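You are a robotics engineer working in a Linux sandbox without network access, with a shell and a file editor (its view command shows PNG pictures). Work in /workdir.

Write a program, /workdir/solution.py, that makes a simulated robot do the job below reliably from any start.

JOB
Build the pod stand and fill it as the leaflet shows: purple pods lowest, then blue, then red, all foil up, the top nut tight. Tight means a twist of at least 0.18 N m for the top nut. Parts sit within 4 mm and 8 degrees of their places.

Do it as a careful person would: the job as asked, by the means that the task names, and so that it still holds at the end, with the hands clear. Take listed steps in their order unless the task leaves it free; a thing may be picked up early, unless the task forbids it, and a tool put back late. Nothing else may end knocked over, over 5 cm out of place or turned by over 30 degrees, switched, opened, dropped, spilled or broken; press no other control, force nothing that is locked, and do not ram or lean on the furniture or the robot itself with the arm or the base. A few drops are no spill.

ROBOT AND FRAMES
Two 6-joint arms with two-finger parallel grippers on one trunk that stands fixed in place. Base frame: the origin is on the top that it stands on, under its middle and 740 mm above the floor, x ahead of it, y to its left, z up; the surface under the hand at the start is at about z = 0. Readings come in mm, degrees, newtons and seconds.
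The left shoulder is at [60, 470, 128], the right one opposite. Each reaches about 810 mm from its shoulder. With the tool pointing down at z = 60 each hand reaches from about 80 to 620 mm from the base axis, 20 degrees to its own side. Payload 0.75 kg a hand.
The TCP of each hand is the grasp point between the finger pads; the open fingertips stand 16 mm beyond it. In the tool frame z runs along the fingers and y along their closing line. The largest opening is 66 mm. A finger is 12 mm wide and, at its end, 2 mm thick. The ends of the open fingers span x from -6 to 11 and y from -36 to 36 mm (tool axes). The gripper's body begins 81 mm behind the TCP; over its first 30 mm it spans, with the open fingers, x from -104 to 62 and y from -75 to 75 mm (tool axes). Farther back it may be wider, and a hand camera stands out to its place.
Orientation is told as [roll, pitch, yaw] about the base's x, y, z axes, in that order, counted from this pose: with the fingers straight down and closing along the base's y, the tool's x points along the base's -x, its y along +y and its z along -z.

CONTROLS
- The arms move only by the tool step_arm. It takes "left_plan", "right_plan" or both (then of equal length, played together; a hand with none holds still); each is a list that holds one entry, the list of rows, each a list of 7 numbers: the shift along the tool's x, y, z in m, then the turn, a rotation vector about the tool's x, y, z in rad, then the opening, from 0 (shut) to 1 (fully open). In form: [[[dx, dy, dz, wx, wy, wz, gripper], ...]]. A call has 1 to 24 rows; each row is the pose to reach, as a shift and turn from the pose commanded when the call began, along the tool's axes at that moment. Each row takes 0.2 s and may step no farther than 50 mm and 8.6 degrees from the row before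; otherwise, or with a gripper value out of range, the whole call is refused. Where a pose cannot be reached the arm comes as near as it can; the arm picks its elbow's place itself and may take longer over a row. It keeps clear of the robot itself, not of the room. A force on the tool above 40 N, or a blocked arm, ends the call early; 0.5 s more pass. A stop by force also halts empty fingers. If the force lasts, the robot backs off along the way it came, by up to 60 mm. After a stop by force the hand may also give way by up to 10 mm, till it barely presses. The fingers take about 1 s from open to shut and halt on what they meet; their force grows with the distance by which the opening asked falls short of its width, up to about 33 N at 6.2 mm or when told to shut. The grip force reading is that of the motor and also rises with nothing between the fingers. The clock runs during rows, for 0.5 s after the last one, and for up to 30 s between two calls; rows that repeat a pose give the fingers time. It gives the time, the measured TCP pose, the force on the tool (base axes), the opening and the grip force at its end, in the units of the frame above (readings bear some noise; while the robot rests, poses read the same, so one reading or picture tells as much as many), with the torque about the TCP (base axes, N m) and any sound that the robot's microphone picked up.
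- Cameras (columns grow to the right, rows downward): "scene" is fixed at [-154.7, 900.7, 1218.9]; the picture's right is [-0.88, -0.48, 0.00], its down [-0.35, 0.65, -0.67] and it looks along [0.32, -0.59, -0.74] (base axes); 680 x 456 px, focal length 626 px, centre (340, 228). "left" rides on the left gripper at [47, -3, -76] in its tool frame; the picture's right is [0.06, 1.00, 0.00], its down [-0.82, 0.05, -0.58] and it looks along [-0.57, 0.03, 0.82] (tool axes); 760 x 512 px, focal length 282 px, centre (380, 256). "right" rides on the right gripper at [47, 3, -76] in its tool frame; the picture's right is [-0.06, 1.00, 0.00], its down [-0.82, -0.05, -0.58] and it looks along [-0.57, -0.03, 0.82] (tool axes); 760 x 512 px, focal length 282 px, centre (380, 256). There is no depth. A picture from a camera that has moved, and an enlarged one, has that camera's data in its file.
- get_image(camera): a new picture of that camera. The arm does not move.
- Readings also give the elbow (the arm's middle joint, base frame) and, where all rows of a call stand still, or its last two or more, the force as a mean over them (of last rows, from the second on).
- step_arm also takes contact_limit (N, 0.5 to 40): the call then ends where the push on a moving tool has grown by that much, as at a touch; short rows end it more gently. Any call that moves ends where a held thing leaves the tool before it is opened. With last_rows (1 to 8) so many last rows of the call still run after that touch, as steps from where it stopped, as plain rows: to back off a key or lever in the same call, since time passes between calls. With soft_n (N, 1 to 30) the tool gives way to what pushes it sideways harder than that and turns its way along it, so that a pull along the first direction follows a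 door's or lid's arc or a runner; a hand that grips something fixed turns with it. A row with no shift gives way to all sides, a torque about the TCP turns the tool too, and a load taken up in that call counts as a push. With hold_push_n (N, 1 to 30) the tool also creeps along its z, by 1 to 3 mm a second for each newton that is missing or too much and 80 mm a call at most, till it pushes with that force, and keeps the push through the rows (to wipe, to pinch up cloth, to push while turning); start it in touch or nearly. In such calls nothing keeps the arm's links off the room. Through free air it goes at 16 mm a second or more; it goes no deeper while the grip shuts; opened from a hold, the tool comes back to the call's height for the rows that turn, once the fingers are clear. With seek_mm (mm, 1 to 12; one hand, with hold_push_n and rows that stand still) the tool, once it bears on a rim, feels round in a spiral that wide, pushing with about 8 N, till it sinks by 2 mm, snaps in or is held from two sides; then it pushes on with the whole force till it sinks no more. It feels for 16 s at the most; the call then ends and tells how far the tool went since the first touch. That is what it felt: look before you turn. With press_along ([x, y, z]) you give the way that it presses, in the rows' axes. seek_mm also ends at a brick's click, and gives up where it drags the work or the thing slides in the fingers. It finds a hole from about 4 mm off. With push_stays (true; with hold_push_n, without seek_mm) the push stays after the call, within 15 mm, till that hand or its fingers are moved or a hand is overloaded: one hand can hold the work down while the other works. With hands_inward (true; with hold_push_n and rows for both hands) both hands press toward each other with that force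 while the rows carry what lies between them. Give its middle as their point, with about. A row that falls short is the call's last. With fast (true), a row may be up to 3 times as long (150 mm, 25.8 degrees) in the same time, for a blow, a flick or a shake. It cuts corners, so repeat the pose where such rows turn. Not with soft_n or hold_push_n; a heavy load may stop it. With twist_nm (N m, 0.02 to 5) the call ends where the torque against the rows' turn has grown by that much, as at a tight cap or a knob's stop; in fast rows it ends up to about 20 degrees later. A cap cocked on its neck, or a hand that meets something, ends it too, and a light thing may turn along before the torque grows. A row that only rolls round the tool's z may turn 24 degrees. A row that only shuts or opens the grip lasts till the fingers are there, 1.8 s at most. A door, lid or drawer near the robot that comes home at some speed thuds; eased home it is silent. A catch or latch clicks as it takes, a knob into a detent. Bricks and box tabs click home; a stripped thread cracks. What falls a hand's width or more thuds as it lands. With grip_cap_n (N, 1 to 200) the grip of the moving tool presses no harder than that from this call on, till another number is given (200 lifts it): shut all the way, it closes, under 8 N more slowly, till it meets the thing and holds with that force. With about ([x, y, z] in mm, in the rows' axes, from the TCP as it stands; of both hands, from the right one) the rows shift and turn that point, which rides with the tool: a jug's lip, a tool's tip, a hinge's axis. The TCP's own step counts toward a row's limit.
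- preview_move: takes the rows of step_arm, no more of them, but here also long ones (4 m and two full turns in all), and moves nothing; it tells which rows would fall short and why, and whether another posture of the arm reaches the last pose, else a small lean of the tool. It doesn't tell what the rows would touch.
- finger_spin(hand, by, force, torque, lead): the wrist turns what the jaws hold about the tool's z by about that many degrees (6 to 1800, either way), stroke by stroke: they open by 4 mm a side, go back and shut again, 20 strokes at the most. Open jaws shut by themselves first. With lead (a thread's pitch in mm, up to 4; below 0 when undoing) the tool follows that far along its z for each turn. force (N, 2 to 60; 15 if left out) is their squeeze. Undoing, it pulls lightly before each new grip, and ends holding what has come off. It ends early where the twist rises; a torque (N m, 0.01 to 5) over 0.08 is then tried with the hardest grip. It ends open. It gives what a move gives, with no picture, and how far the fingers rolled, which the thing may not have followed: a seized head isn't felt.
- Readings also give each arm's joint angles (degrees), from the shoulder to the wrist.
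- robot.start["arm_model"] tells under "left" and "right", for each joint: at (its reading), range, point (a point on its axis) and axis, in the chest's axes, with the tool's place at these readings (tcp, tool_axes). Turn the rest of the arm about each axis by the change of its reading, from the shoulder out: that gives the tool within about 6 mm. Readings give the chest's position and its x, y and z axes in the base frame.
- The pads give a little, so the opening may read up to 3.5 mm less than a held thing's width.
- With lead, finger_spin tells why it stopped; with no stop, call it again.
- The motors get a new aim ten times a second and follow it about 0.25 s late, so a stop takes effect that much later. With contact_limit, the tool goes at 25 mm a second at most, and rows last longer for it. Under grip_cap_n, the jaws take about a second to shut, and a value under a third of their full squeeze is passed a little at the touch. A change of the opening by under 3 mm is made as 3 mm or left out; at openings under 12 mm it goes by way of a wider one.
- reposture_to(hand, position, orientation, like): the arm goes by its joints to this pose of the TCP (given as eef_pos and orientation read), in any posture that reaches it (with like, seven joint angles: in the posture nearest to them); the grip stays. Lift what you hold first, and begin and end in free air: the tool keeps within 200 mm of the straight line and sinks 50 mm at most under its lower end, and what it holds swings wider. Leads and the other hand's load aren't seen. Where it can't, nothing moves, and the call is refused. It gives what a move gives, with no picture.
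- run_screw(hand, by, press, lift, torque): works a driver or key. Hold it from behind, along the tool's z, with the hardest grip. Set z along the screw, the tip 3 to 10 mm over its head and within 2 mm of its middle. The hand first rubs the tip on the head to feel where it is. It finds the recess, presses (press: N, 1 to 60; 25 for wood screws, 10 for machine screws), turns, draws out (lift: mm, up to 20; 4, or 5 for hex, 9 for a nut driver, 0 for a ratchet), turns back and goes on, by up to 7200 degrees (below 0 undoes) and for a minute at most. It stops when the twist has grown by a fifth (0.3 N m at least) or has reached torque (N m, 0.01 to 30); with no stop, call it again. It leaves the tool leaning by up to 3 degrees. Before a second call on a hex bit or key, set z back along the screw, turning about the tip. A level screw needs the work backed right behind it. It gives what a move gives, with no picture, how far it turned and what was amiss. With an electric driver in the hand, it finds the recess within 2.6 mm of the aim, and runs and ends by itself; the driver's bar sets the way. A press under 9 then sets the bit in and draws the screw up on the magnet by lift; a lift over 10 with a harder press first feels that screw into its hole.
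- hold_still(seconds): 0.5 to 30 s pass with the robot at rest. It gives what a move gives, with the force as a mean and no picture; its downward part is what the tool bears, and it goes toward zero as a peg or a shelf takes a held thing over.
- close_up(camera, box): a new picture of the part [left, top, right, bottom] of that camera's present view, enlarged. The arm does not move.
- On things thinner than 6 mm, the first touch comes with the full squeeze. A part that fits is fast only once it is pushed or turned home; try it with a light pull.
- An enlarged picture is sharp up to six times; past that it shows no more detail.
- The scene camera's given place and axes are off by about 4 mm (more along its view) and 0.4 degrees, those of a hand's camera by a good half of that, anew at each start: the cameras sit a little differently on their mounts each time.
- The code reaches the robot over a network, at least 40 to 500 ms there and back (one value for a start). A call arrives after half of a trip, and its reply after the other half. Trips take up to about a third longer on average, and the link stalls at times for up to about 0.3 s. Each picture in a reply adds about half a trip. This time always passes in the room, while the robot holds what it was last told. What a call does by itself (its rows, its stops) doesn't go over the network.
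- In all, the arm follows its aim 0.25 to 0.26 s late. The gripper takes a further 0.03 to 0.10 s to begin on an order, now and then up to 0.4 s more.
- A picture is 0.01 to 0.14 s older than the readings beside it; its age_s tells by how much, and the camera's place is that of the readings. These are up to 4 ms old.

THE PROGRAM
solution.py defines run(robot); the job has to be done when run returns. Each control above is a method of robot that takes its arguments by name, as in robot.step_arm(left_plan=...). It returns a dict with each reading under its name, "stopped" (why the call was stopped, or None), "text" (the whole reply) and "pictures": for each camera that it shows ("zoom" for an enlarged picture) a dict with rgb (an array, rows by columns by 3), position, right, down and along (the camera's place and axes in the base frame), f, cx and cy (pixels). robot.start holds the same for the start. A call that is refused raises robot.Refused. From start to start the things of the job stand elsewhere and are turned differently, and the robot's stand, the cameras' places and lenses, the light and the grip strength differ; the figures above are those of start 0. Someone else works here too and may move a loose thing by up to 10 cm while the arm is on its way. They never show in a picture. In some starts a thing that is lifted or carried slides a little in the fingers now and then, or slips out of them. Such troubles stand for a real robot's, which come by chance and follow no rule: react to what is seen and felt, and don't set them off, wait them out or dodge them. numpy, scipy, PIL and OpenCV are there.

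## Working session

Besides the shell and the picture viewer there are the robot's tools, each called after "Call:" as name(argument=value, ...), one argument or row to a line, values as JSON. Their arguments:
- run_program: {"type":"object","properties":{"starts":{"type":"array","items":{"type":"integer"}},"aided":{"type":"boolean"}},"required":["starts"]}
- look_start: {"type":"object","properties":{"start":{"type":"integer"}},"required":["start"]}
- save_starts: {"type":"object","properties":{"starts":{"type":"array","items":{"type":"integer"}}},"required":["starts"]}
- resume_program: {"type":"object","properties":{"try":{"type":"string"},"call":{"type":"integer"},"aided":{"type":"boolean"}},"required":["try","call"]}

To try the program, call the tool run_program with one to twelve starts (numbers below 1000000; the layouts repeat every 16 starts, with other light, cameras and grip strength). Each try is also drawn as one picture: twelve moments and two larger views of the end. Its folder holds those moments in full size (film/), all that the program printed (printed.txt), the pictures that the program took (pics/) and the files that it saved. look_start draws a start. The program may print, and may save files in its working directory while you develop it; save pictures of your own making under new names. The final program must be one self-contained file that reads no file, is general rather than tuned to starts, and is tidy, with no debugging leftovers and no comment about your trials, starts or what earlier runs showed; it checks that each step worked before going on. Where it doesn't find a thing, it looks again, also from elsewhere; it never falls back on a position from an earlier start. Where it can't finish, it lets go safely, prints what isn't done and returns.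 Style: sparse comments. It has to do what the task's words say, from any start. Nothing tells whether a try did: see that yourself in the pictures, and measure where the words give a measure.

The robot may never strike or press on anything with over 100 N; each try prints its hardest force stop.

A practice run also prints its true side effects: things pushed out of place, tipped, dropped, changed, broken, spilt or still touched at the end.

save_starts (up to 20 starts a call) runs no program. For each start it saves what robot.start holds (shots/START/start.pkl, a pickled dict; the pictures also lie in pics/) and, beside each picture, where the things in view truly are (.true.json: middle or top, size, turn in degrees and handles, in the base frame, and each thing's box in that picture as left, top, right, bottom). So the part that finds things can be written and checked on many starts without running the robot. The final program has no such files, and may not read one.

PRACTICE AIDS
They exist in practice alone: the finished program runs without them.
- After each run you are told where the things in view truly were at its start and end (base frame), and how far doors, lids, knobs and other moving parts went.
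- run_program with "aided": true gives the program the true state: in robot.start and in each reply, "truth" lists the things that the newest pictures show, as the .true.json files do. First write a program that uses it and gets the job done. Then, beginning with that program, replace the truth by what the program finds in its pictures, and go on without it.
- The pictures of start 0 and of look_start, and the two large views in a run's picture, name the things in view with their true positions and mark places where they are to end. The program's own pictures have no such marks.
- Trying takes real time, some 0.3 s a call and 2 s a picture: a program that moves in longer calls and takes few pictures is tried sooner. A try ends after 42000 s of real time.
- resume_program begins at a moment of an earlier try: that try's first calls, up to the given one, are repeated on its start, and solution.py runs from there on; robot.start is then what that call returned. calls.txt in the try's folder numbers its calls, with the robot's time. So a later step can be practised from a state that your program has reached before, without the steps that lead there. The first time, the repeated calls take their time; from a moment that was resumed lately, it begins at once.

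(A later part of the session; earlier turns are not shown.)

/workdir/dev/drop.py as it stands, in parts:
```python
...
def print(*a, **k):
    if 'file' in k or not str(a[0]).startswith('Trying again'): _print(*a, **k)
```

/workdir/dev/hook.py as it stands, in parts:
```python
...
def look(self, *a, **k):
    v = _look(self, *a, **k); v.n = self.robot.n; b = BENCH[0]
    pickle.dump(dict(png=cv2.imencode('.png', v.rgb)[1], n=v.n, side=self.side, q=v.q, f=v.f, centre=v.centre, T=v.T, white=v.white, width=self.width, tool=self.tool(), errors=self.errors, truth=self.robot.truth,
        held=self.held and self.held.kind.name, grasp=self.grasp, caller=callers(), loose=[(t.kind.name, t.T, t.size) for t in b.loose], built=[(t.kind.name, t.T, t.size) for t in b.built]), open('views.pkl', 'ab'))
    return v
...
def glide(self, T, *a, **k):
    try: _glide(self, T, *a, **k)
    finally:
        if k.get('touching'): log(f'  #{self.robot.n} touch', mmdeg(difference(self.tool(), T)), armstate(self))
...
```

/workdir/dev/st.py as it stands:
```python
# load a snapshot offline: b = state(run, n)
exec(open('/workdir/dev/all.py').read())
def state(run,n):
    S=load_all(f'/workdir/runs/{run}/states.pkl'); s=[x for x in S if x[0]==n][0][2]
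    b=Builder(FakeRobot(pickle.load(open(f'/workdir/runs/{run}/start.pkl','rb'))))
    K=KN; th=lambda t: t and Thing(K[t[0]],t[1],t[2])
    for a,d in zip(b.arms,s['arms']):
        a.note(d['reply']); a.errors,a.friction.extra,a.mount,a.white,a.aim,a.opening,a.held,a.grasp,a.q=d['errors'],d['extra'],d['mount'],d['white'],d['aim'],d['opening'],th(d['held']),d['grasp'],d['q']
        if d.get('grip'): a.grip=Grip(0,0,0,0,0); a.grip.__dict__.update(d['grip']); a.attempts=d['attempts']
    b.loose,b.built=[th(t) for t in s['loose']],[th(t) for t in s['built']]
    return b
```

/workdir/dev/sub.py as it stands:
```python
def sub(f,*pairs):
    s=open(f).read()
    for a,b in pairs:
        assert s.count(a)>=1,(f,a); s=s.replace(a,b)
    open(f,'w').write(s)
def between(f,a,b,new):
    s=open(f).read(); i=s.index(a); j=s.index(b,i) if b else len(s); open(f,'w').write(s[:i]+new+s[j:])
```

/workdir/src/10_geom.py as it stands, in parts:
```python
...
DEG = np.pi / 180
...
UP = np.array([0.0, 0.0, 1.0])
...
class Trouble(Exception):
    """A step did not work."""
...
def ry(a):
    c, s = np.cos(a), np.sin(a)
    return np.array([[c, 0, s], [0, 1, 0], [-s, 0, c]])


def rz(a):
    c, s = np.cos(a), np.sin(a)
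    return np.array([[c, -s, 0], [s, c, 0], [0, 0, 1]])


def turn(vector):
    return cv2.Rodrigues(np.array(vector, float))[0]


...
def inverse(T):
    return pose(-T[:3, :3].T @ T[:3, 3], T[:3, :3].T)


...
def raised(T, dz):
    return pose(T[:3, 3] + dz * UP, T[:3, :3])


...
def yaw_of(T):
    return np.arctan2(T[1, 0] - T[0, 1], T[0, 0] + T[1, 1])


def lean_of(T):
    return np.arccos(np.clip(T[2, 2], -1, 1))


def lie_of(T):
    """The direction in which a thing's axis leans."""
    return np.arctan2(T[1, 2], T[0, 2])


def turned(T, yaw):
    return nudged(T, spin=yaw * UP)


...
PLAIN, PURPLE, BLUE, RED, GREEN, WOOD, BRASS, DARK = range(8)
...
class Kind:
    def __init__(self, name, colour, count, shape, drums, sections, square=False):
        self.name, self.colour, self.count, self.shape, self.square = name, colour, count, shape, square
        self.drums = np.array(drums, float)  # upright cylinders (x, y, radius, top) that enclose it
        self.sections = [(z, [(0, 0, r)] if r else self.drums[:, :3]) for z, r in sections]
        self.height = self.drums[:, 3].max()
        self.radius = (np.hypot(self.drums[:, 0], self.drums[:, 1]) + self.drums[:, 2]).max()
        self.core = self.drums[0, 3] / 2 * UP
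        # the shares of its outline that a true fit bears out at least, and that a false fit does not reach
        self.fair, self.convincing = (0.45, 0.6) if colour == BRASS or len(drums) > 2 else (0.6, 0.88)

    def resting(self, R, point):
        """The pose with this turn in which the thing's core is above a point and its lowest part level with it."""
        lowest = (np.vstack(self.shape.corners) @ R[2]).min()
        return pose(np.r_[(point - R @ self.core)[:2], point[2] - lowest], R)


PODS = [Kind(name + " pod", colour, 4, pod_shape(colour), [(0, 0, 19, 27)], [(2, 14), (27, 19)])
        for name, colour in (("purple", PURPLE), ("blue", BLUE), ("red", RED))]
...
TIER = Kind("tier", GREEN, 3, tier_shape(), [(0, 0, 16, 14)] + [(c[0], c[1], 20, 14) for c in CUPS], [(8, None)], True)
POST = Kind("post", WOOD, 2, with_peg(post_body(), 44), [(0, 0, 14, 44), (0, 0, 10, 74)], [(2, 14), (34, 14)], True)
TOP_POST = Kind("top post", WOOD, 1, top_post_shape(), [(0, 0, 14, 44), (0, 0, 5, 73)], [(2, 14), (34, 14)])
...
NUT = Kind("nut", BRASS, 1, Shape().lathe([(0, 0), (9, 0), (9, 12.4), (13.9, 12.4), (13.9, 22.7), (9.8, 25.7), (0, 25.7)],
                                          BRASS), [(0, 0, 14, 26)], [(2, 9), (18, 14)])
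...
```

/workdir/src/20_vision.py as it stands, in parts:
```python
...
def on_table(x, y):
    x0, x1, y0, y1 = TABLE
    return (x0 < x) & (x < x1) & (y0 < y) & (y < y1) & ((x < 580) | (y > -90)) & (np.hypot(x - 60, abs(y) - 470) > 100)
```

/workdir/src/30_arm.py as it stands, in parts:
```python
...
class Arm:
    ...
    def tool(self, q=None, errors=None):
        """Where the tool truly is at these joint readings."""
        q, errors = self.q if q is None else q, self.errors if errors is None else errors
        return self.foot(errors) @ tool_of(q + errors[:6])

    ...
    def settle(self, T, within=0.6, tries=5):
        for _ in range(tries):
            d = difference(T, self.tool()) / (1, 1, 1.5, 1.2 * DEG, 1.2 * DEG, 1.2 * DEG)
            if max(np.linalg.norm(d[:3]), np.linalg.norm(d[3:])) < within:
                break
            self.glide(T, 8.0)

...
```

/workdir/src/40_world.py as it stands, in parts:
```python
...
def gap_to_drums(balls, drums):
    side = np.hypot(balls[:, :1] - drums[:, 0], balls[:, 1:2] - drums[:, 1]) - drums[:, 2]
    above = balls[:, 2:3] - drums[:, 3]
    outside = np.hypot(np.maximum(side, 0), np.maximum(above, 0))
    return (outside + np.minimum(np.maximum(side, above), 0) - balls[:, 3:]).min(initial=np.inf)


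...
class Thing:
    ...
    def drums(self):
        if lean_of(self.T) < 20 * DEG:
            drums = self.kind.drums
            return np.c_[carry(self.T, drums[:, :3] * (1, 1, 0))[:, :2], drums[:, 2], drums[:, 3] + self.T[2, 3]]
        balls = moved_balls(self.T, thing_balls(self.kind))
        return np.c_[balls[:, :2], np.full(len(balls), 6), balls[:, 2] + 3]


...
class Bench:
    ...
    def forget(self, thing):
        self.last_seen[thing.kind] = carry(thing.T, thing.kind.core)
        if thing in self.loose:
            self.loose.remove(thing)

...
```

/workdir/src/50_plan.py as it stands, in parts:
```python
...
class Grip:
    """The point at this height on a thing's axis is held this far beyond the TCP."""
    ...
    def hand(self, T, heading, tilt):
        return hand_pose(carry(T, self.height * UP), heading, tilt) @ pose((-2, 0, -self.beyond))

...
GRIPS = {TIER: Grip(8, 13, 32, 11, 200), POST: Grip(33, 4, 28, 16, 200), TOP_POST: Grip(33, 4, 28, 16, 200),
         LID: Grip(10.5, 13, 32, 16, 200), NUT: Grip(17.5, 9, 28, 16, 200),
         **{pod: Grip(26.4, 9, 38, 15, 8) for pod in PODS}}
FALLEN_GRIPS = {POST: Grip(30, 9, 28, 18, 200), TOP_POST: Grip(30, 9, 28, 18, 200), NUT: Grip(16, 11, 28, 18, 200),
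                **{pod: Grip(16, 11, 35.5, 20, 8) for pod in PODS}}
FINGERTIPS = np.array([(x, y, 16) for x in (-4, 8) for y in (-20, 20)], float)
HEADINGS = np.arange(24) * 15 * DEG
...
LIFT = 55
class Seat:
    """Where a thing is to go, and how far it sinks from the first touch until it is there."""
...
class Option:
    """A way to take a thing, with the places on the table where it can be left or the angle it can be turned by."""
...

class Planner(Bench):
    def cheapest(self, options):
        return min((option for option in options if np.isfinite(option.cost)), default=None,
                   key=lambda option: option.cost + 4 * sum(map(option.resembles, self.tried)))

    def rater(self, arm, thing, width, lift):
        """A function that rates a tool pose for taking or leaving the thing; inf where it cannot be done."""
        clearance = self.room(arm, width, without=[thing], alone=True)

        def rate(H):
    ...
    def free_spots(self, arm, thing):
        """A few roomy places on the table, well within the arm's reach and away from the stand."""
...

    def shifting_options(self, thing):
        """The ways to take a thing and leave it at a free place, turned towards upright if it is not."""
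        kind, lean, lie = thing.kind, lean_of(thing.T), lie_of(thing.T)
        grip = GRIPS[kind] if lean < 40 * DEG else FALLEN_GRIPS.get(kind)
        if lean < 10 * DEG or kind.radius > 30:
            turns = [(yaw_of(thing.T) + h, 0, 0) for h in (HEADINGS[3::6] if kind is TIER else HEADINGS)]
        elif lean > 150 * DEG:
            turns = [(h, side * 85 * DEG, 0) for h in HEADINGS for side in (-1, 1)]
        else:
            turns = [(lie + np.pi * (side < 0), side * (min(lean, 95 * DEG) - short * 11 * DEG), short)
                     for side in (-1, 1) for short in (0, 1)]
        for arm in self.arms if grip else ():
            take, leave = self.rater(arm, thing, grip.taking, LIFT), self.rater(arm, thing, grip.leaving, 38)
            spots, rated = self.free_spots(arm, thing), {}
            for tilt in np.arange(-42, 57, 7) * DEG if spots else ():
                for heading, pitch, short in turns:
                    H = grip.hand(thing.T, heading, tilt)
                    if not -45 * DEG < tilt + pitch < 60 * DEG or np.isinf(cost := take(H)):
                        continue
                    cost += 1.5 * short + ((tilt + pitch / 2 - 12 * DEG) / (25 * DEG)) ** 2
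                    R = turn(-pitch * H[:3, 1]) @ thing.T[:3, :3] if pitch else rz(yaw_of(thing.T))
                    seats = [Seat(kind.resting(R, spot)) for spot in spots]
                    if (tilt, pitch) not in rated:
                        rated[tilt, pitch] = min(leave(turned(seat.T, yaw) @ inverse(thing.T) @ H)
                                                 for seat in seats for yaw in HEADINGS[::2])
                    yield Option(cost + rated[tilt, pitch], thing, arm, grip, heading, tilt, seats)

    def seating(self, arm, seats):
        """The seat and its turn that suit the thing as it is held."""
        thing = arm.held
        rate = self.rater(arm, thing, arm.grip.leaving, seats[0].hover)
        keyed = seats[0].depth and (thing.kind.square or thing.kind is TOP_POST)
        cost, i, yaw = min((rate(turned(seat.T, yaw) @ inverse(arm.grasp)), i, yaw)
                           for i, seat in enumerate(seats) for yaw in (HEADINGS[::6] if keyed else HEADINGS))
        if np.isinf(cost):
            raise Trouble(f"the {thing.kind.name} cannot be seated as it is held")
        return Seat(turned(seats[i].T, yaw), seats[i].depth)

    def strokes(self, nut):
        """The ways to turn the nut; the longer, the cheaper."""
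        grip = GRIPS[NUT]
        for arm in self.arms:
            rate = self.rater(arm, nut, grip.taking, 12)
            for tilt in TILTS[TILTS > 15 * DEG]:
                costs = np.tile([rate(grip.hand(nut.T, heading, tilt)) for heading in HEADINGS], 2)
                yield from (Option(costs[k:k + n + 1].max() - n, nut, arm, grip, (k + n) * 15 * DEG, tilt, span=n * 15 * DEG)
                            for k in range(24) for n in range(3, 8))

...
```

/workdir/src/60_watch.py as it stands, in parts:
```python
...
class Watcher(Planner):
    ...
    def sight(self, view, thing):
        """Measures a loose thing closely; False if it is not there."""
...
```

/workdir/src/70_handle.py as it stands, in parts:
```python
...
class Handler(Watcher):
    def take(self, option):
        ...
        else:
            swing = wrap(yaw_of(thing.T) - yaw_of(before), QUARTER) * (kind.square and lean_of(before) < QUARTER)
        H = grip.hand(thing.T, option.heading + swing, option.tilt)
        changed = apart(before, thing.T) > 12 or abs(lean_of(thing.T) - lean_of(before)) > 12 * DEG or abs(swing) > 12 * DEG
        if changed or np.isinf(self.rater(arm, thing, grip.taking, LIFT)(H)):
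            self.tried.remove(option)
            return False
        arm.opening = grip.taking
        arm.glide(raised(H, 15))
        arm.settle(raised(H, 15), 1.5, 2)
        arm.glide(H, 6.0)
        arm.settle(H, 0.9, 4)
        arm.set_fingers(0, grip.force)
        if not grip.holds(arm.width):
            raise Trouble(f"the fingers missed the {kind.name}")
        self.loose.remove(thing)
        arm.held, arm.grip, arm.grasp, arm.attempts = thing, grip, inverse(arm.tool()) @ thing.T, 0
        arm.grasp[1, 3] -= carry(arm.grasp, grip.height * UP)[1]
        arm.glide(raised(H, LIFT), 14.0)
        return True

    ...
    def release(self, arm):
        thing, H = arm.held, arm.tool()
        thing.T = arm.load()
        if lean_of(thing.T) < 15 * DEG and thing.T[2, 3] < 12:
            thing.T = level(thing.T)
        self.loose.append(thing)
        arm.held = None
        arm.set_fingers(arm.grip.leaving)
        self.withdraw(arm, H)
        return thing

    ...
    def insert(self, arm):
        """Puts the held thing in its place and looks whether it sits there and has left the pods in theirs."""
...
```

View /tmp/a.png

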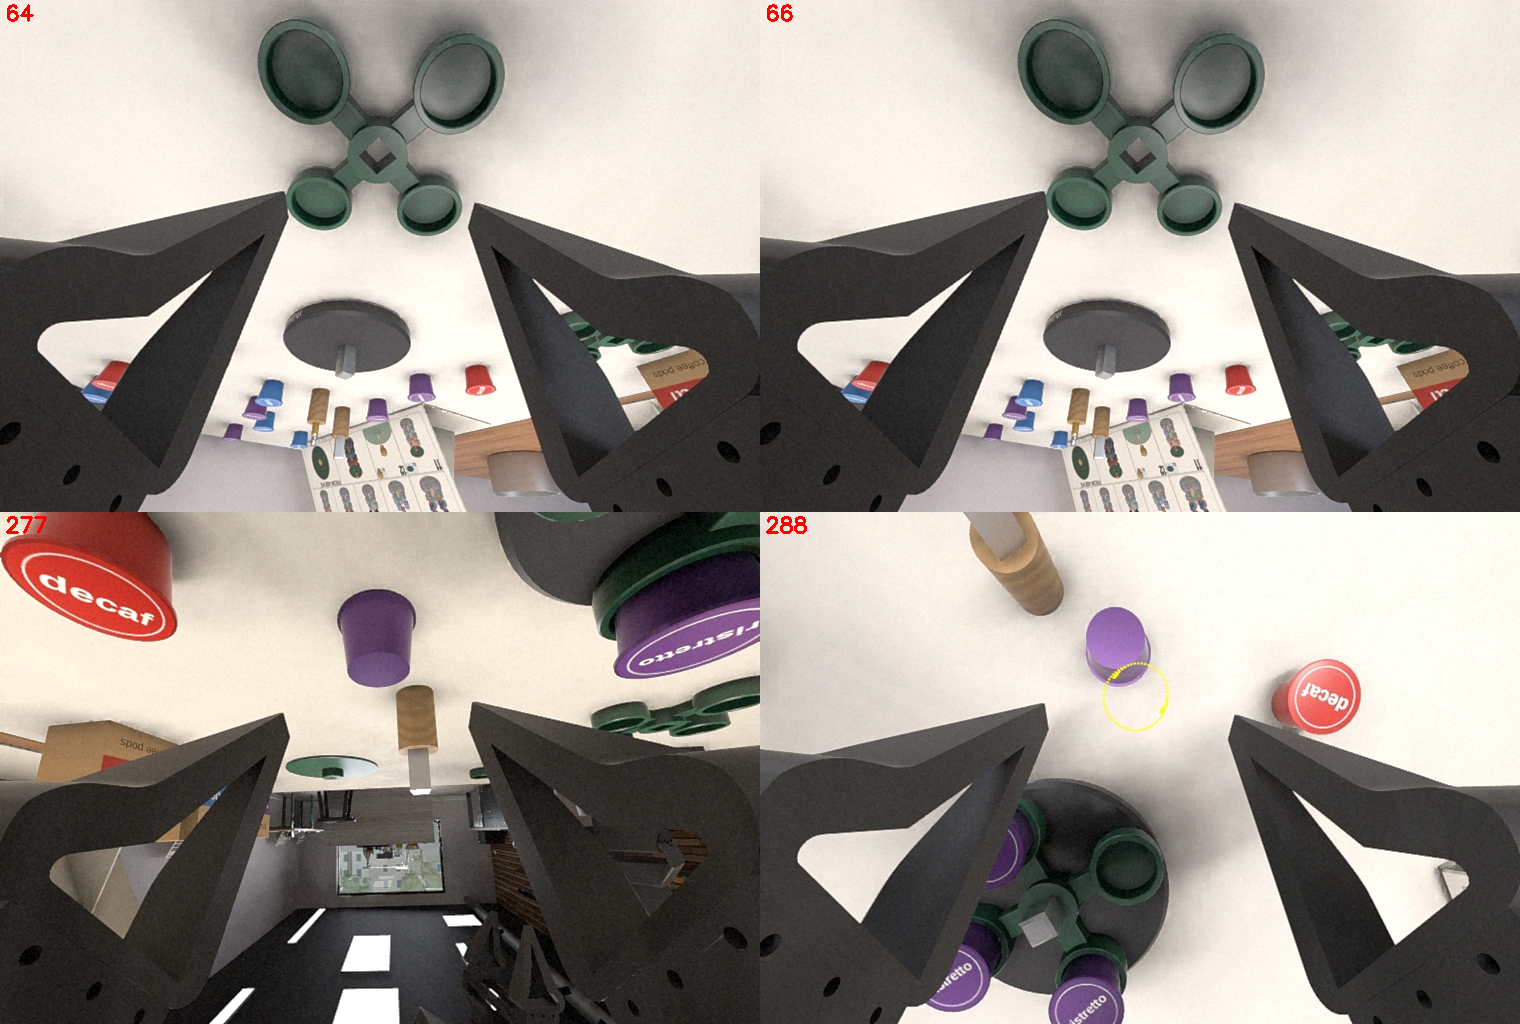

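```bash
cd /workdir && python - <<'E'
import sys; sys.path.insert(0,'dev')
from sub import *
sub('src/50_plan.py',('Grip(16, 11, 35.5, 20, 8)','Grip(12, 7, 34, 20, 8)'),
('''class Planner(Bench):
''','''def regrips(kind, T):
    """Rows of (cost, heading, tilt, pitch): grips on a thing and the turns that bring it towards upright."""
    lean, lie = lean_of(T), lie_of(T)
    if lean < 10 * DEG or kind.radius > 30:
        turns = [(0, yaw_of(T) + h, 0) for h in (HEADINGS[3::6] if kind is TIER else HEADINGS)]
    elif lean > 150 * DEG:
        turns = [(0, h, side * 82 * DEG) for h in HEADINGS for side in (-1, 1)]
    else:
        pitches = [(rest / (8 * DEG), min(lean, 100 * DEG) - rest) for rest in np.arange(0, min(kind.steady, lean), 10 * DEG)]
        turns = [(cost, lie + np.pi * (side < 0), side * pitch) for side in (-1, 1) for cost, pitch in pitches + [(12, 0)]]
    return [(cost + ((tilt + pitch / 2 - 12 * DEG) / (25 * DEG)) ** 2, heading, tilt, pitch)
            for tilt in np.arange(-42, 57, 7) * DEG for cost, heading, pitch in turns if -45 * DEG < tilt + pitch < 60 * DEG]


class Planner(Bench):
'''))
between('src/50_plan.py','    def shifting_options','    def strokes','''    def shifting_options(self, thing):
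        """The ways to take a thing and leave it at a free place, turned towards upright if it is not."""
        kind, upright = thing.kind, lean_of(thing.T) < 40 * DEG
        grip = GRIPS[kind] if upright else FALLEN_GRIPS.get(kind)
        for arm in self.arms if grip else ():
            take, leave = self.rater(arm, thing, grip.taking, LIFT), self.rater(arm, thing, grip.leaving, 38)
            spots, rated = self.free_spots(arm, thing), {}
            for cost, heading, tilt, pitch in regrips(kind, thing.T) if spots else ():
                H = grip.hand(thing.T, heading, tilt)
                cost += take(H)
                if np.isinf(cost):
                    continue
                R = rz(yaw_of(thing.T)) if upright and not pitch else turn(-pitch * H[:3, 1]) @ thing.T[:3, :3]
                seats = [Seat(kind.resting(R, spot)) for spot in spots]
                if (tilt, pitch) not in rated:
                    rated[tilt, pitch] = min(leave(turned(seat.T, yaw) @ inverse(thing.T) @ H)
                                             for seat in seats for yaw in HEADINGS[::2])
                yield Option(cost + rated[tilt, pitch], thing, arm, grip, heading, tilt, seats)

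    def seating(self, arm, seats):
        """The seat and its turn that suit the thing as it is held and, if it is left lying, its next grip."""
        kind = arm.held.kind
        rate = self.rater(arm, arm.held, arm.grip.leaving, seats[0].hover)

        def cost_of(T):
            cost = rate(T @ inverse(arm.grasp))
            if np.isinf(cost) or lean_of(T) < 40 * DEG or kind not in FALLEN_GRIPS:
                return cost
            return cost + min(extra + rate(FALLEN_GRIPS[kind].hand(T, heading, tilt))
                              for extra, heading, tilt, _ in regrips(kind, T))

        keyed = seats[0].depth and (kind.square or kind is TOP_POST)
        cost, i, yaw = min((cost_of(turned(seat.T, yaw)), i, yaw)
                           for i, seat in enumerate(seats) for yaw in (HEADINGS[::6] if keyed else HEADINGS))
        if np.isinf(cost):
            raise Trouble(f"the {kind.name} cannot be seated as it is held")
        return Seat(turned(seats[i].T, yaw), seats[i].depth)

''')
sub('src/10_geom.py',('''        self.core = self.drums[0, 3] / 2 * UP
''','''        self.core = self.drums[0, 3] / 2 * UP
        self.steady = (33 if colour in (PURPLE, BLUE, RED) else 15) * DEG  # let go at less lean, it rocks upright
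'''))
sub('src/70_handle.py',('if lean_of(thing.T) < 15 * DEG and thing.T[2, 3] < 12:','if lean_of(thing.T) < thing.kind.steady + 3 * DEG and thing.T[2, 3] < 12:'),
('''        arm.glide(raised(H, 15))
        arm.settle(raised(H, 15), 1.5, 2)
        arm.glide(H, 6.0)
        arm.settle(H, 0.9, 4)
''','''        arm.glide(raised(H, 15))
        if not self.sight(arm.look(), thing):
            self.forget(thing)
            raise Trouble(f"the {kind.name} is no longer there")
        H = grip.hand(thing.T, option.heading + swing, option.tilt)
        arm.settle(raised(H, 15), 1.5, 2)
        arm.glide(H, 6.0)
        if arm.tool()[2, 3] > H[2, 3] + 7:
            raise Trouble("the fingers have met something")
        arm.settle(H, 0.9, 4)
'''))
E
cat > /tmp/t.py <<'E'
exec(open('/workdir/dev/st.py').read())
for n in (201,311):
    b=state('033_start12',n); th=[t for t in b.loose if 70*DEG<lean_of(t.T)<100*DEG][0]; t=time.time(); o=b.cheapest(b.shifting_options(th))
    print(th.T[:3,3],time.time()-t,o and (o.cost,o.arm.side,o.tilt/DEG,o.heading/DEG,lean_of(o.seats[0].T)/DEG,[s.T[:3,3] for s in o.seats]))
b=state('033_start12',201); rng=np.random.default_rng(0); res=[]
for k in range(40):
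    kind=[PODS[0],POST,NUT][k%3]
    while True:
        p=np.r_[rng.uniform((80,-540),(600,540)),0]
        if on_table(*p[:2]) and np.hypot(*p[:2])>90 and gap_to_drums(np.r_[p+(0,0,10),30][None],np.vstack([t.drums() for t in b.loose+b.built]))>0: break
    th=Thing(kind,kind.resting(rz(rng.uniform(0,7))@ry([81,90,70][k%3]*DEG),p)); b.loose.append(th); t=time.time(); o=b.cheapest(b.shifting_options(th)); b.loose.remove(th)
    print(kind.name,p[:2].round(),round(time.time()-t,1),o and (round(o.cost,1),o.arm.side,round(o.tilt/DEG),round(lean_of(o.seats[0].T)/DEG)))
E
python /tmp/t.py
```

```text
[ 372.19 -123.7    15.44] 1.1803436279296875 (np.float64(8.923740297123981), 'right', np.float64(0.0), np.float64(12.407631106872554), np.float64(29.999999999999954), [array([ 473.41, -286.45,    7.17]), array([ 143.41, -121.45,    7.17]), array([ 398.41, -226.45,    7.17])])
[ 149.46 -106.4    21.28] 1.4364643096923828 (np.float64(7.498029330850937), 'right', np.float64(21.0), np.float64(75.22408459630918), np.float64(29.99999999999994), [array([ 151.72, -113.47,    7.16]), array([ 406.72, -203.47,    7.16]), array([ 421.72, -413.47,    7.16])])
purple pod [ 411. -249.] 2.0 (np.float64(5.0), 'right', -35, 0)
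post [ 89. 338.] 0.1 None
nut [395. 248.] 2.6 (np.float64(1.6), 'left', -42, 0)
purple pod [ 362. -216.] 0.4 (np.float64(22.8), 'right', 42, 81)
post [599. 519.] 0.4 (np.float64(17.3), 'left', 49, 90)
nut [455.  27.] 0.2 (np.float64(15.8), 'left', 7, 70)
purple pod [333. 421.] 2.9 (np.float64(1.1), 'left', -42, 0)
post [266.  77.] 1.7 (np.float64(8.8), 'left', -21, 10)
nut [124. 359.] 0.9 (np.float64(0.9), 'left', -35, 0)
purple pod [ 110. -177.] 5.9 (np.float64(1.0), 'left', 42, 0)
post [314. 320.] 1.8 (np.float64(2.6), 'left', -42, 0)
nut [ 107. -103.] 1.0 (np.float64(5.7), 'right', -7, 10)
purple pod [127.  87.] 4.4 (np.float64(4.8), 'left', 21, 20)
post [ 570. -146.] 0.0 None
nut [407. 461.] 0.8 (np.float64(4.8), 'left', 21, 10)
purple pod [576.  -0.] 0.7 (np.float64(2.1), 'left', 42, 0)
post [403. 535.] 1.2 (np.float64(1.7), 'left', -42, 0)
nut [319. 278.] 2.5 (np.float64(1.4), 'left', -35, 0)
purple pod [355. 309.] 2.4 (np.float64(5.3), 'left', 14, 30)
post [462. 228.] 0.9 (np.float64(3.4), 'left', -28, 10)
nut [562. 505.] 0.5 (np.float64(12.0), 'left', 14, 70)
purple pod [529. 520.] 1.9 (np.float64(5.0), 'left', -7, 20)
post [157. 510.] 0.1 None
nut [508. -22.] 2.0 (np.float64(0.6), 'left', 42, 0)
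purple pod [218.  42.] 4.3 (np.float64(3.1), 'left', 28, 10)
post [ 564. -496.] 0.1 None
nut [ 399. -509.] 1.5 (np.float64(12.8), 'right', 14, 70)
purple pod [ 88. 279.] 3.9 (np.float64(1.3), 'left', -42, 0)
post [ 563. -469.] 0.1 None
nut [ 115. -168.] 3.5 (np.float64(1.8), 'right', -42, 0)
purple pod [582.  67.] 0.1 None
post [ 197. -405.] 0.1 None
nut [505. 137.] 0.9 (np.float64(5.1), 'left', -7, 10)
purple pod [389. 376.] 4.7 (np.float64(1.6), 'left', -42, 0)
post [102. 349.] 0.1 None
nut [ 511. -529.] 3.1 (np.float64(2.7), 'right', 28, 0)
purple pod [121. 165.] 1.7 (np.float64(5.5), 'left', 14, 30)
post [445. 479.] 1.8 (np.float64(1.6), 'left', -42, 0)
nut [ 530. -476.] 2.8 (np.float64(2.8), 'right', 21, 10)
purple pod [588. 298.] 3.6 (np.float64(1.7), 'left', 42, 0)
```

```bash
cd /workdir && cat dev/build.sh && cat dev/drop.py && wc -l src/*
```

```text
#!/bin/bash
# build.sh [dev files...] -> solution.py
cd /workdir; cat src/*.py "$@" > solution.py; python -m py_compile solution.py && wc -l solution.py

# ======== dev: lets go of things in mid-carry to exercise the recovery
DROP_STEPS = DROP_STEPS if 'DROP_STEPS' in globals() else range(1, 21)
_dropped = set(); _play0 = Arm.play; _rng = []
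def _play_drop(self, aims, **k):
    b = BENCH[0] if BENCH else None
    if b and not _rng: _rng.append(np.random.default_rng(int(abs(self.q.sum()) * 1e6)))
    st = callers(2, 8)
    if b and self.held and len(b.built) in DROP_STEPS and len(b.built) not in _dropped and len(aims) > 3 and ('hover' in st or 'take' in st) and 'put_down' not in st and _rng[0].random() < (0.25 if 'take' in st else 0.7):
        _dropped.add(len(b.built)); n = int(_rng[0].integers(2, len(aims)))
        back = inverse(tool_of(self.aim)); steps = [back @ tool_of(a) for a in aims[:n + 2]]
        rows = [np.r_[T[:3, 3] / 1000, turn_of(T[:3, :3]), (self.width + 8) / OPEN if i >= n - 1 else 0].tolist() for i, T in enumerate(steps)]
        self.note(self.robot.step_arm(**{self.side + '_plan': [rows]})); self.aim = None
        log(f'DROP #{self.robot.n} {self.held.kind.name} at', (self.tool(aims[n - 1]) @ self.grasp)[:3, 3])
        raise Interrupted('drop')
    return _play0(self, aims, **k)
Arm.play = _play_drop
_print = print
def print(*a, **k):
    if 'file' in k or not str(a[0]).startswith('Trying again'): _print(*a, **k)
  324 src/10_geom.py
  286 src/20_vision.py
  212 src/30_arm.py
  312 src/40_world.py
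  205 src/50_plan.py
  185 src/60_watch.py
  203 src/70_handle.py
  176 src/80_job.py
 1903 total
```

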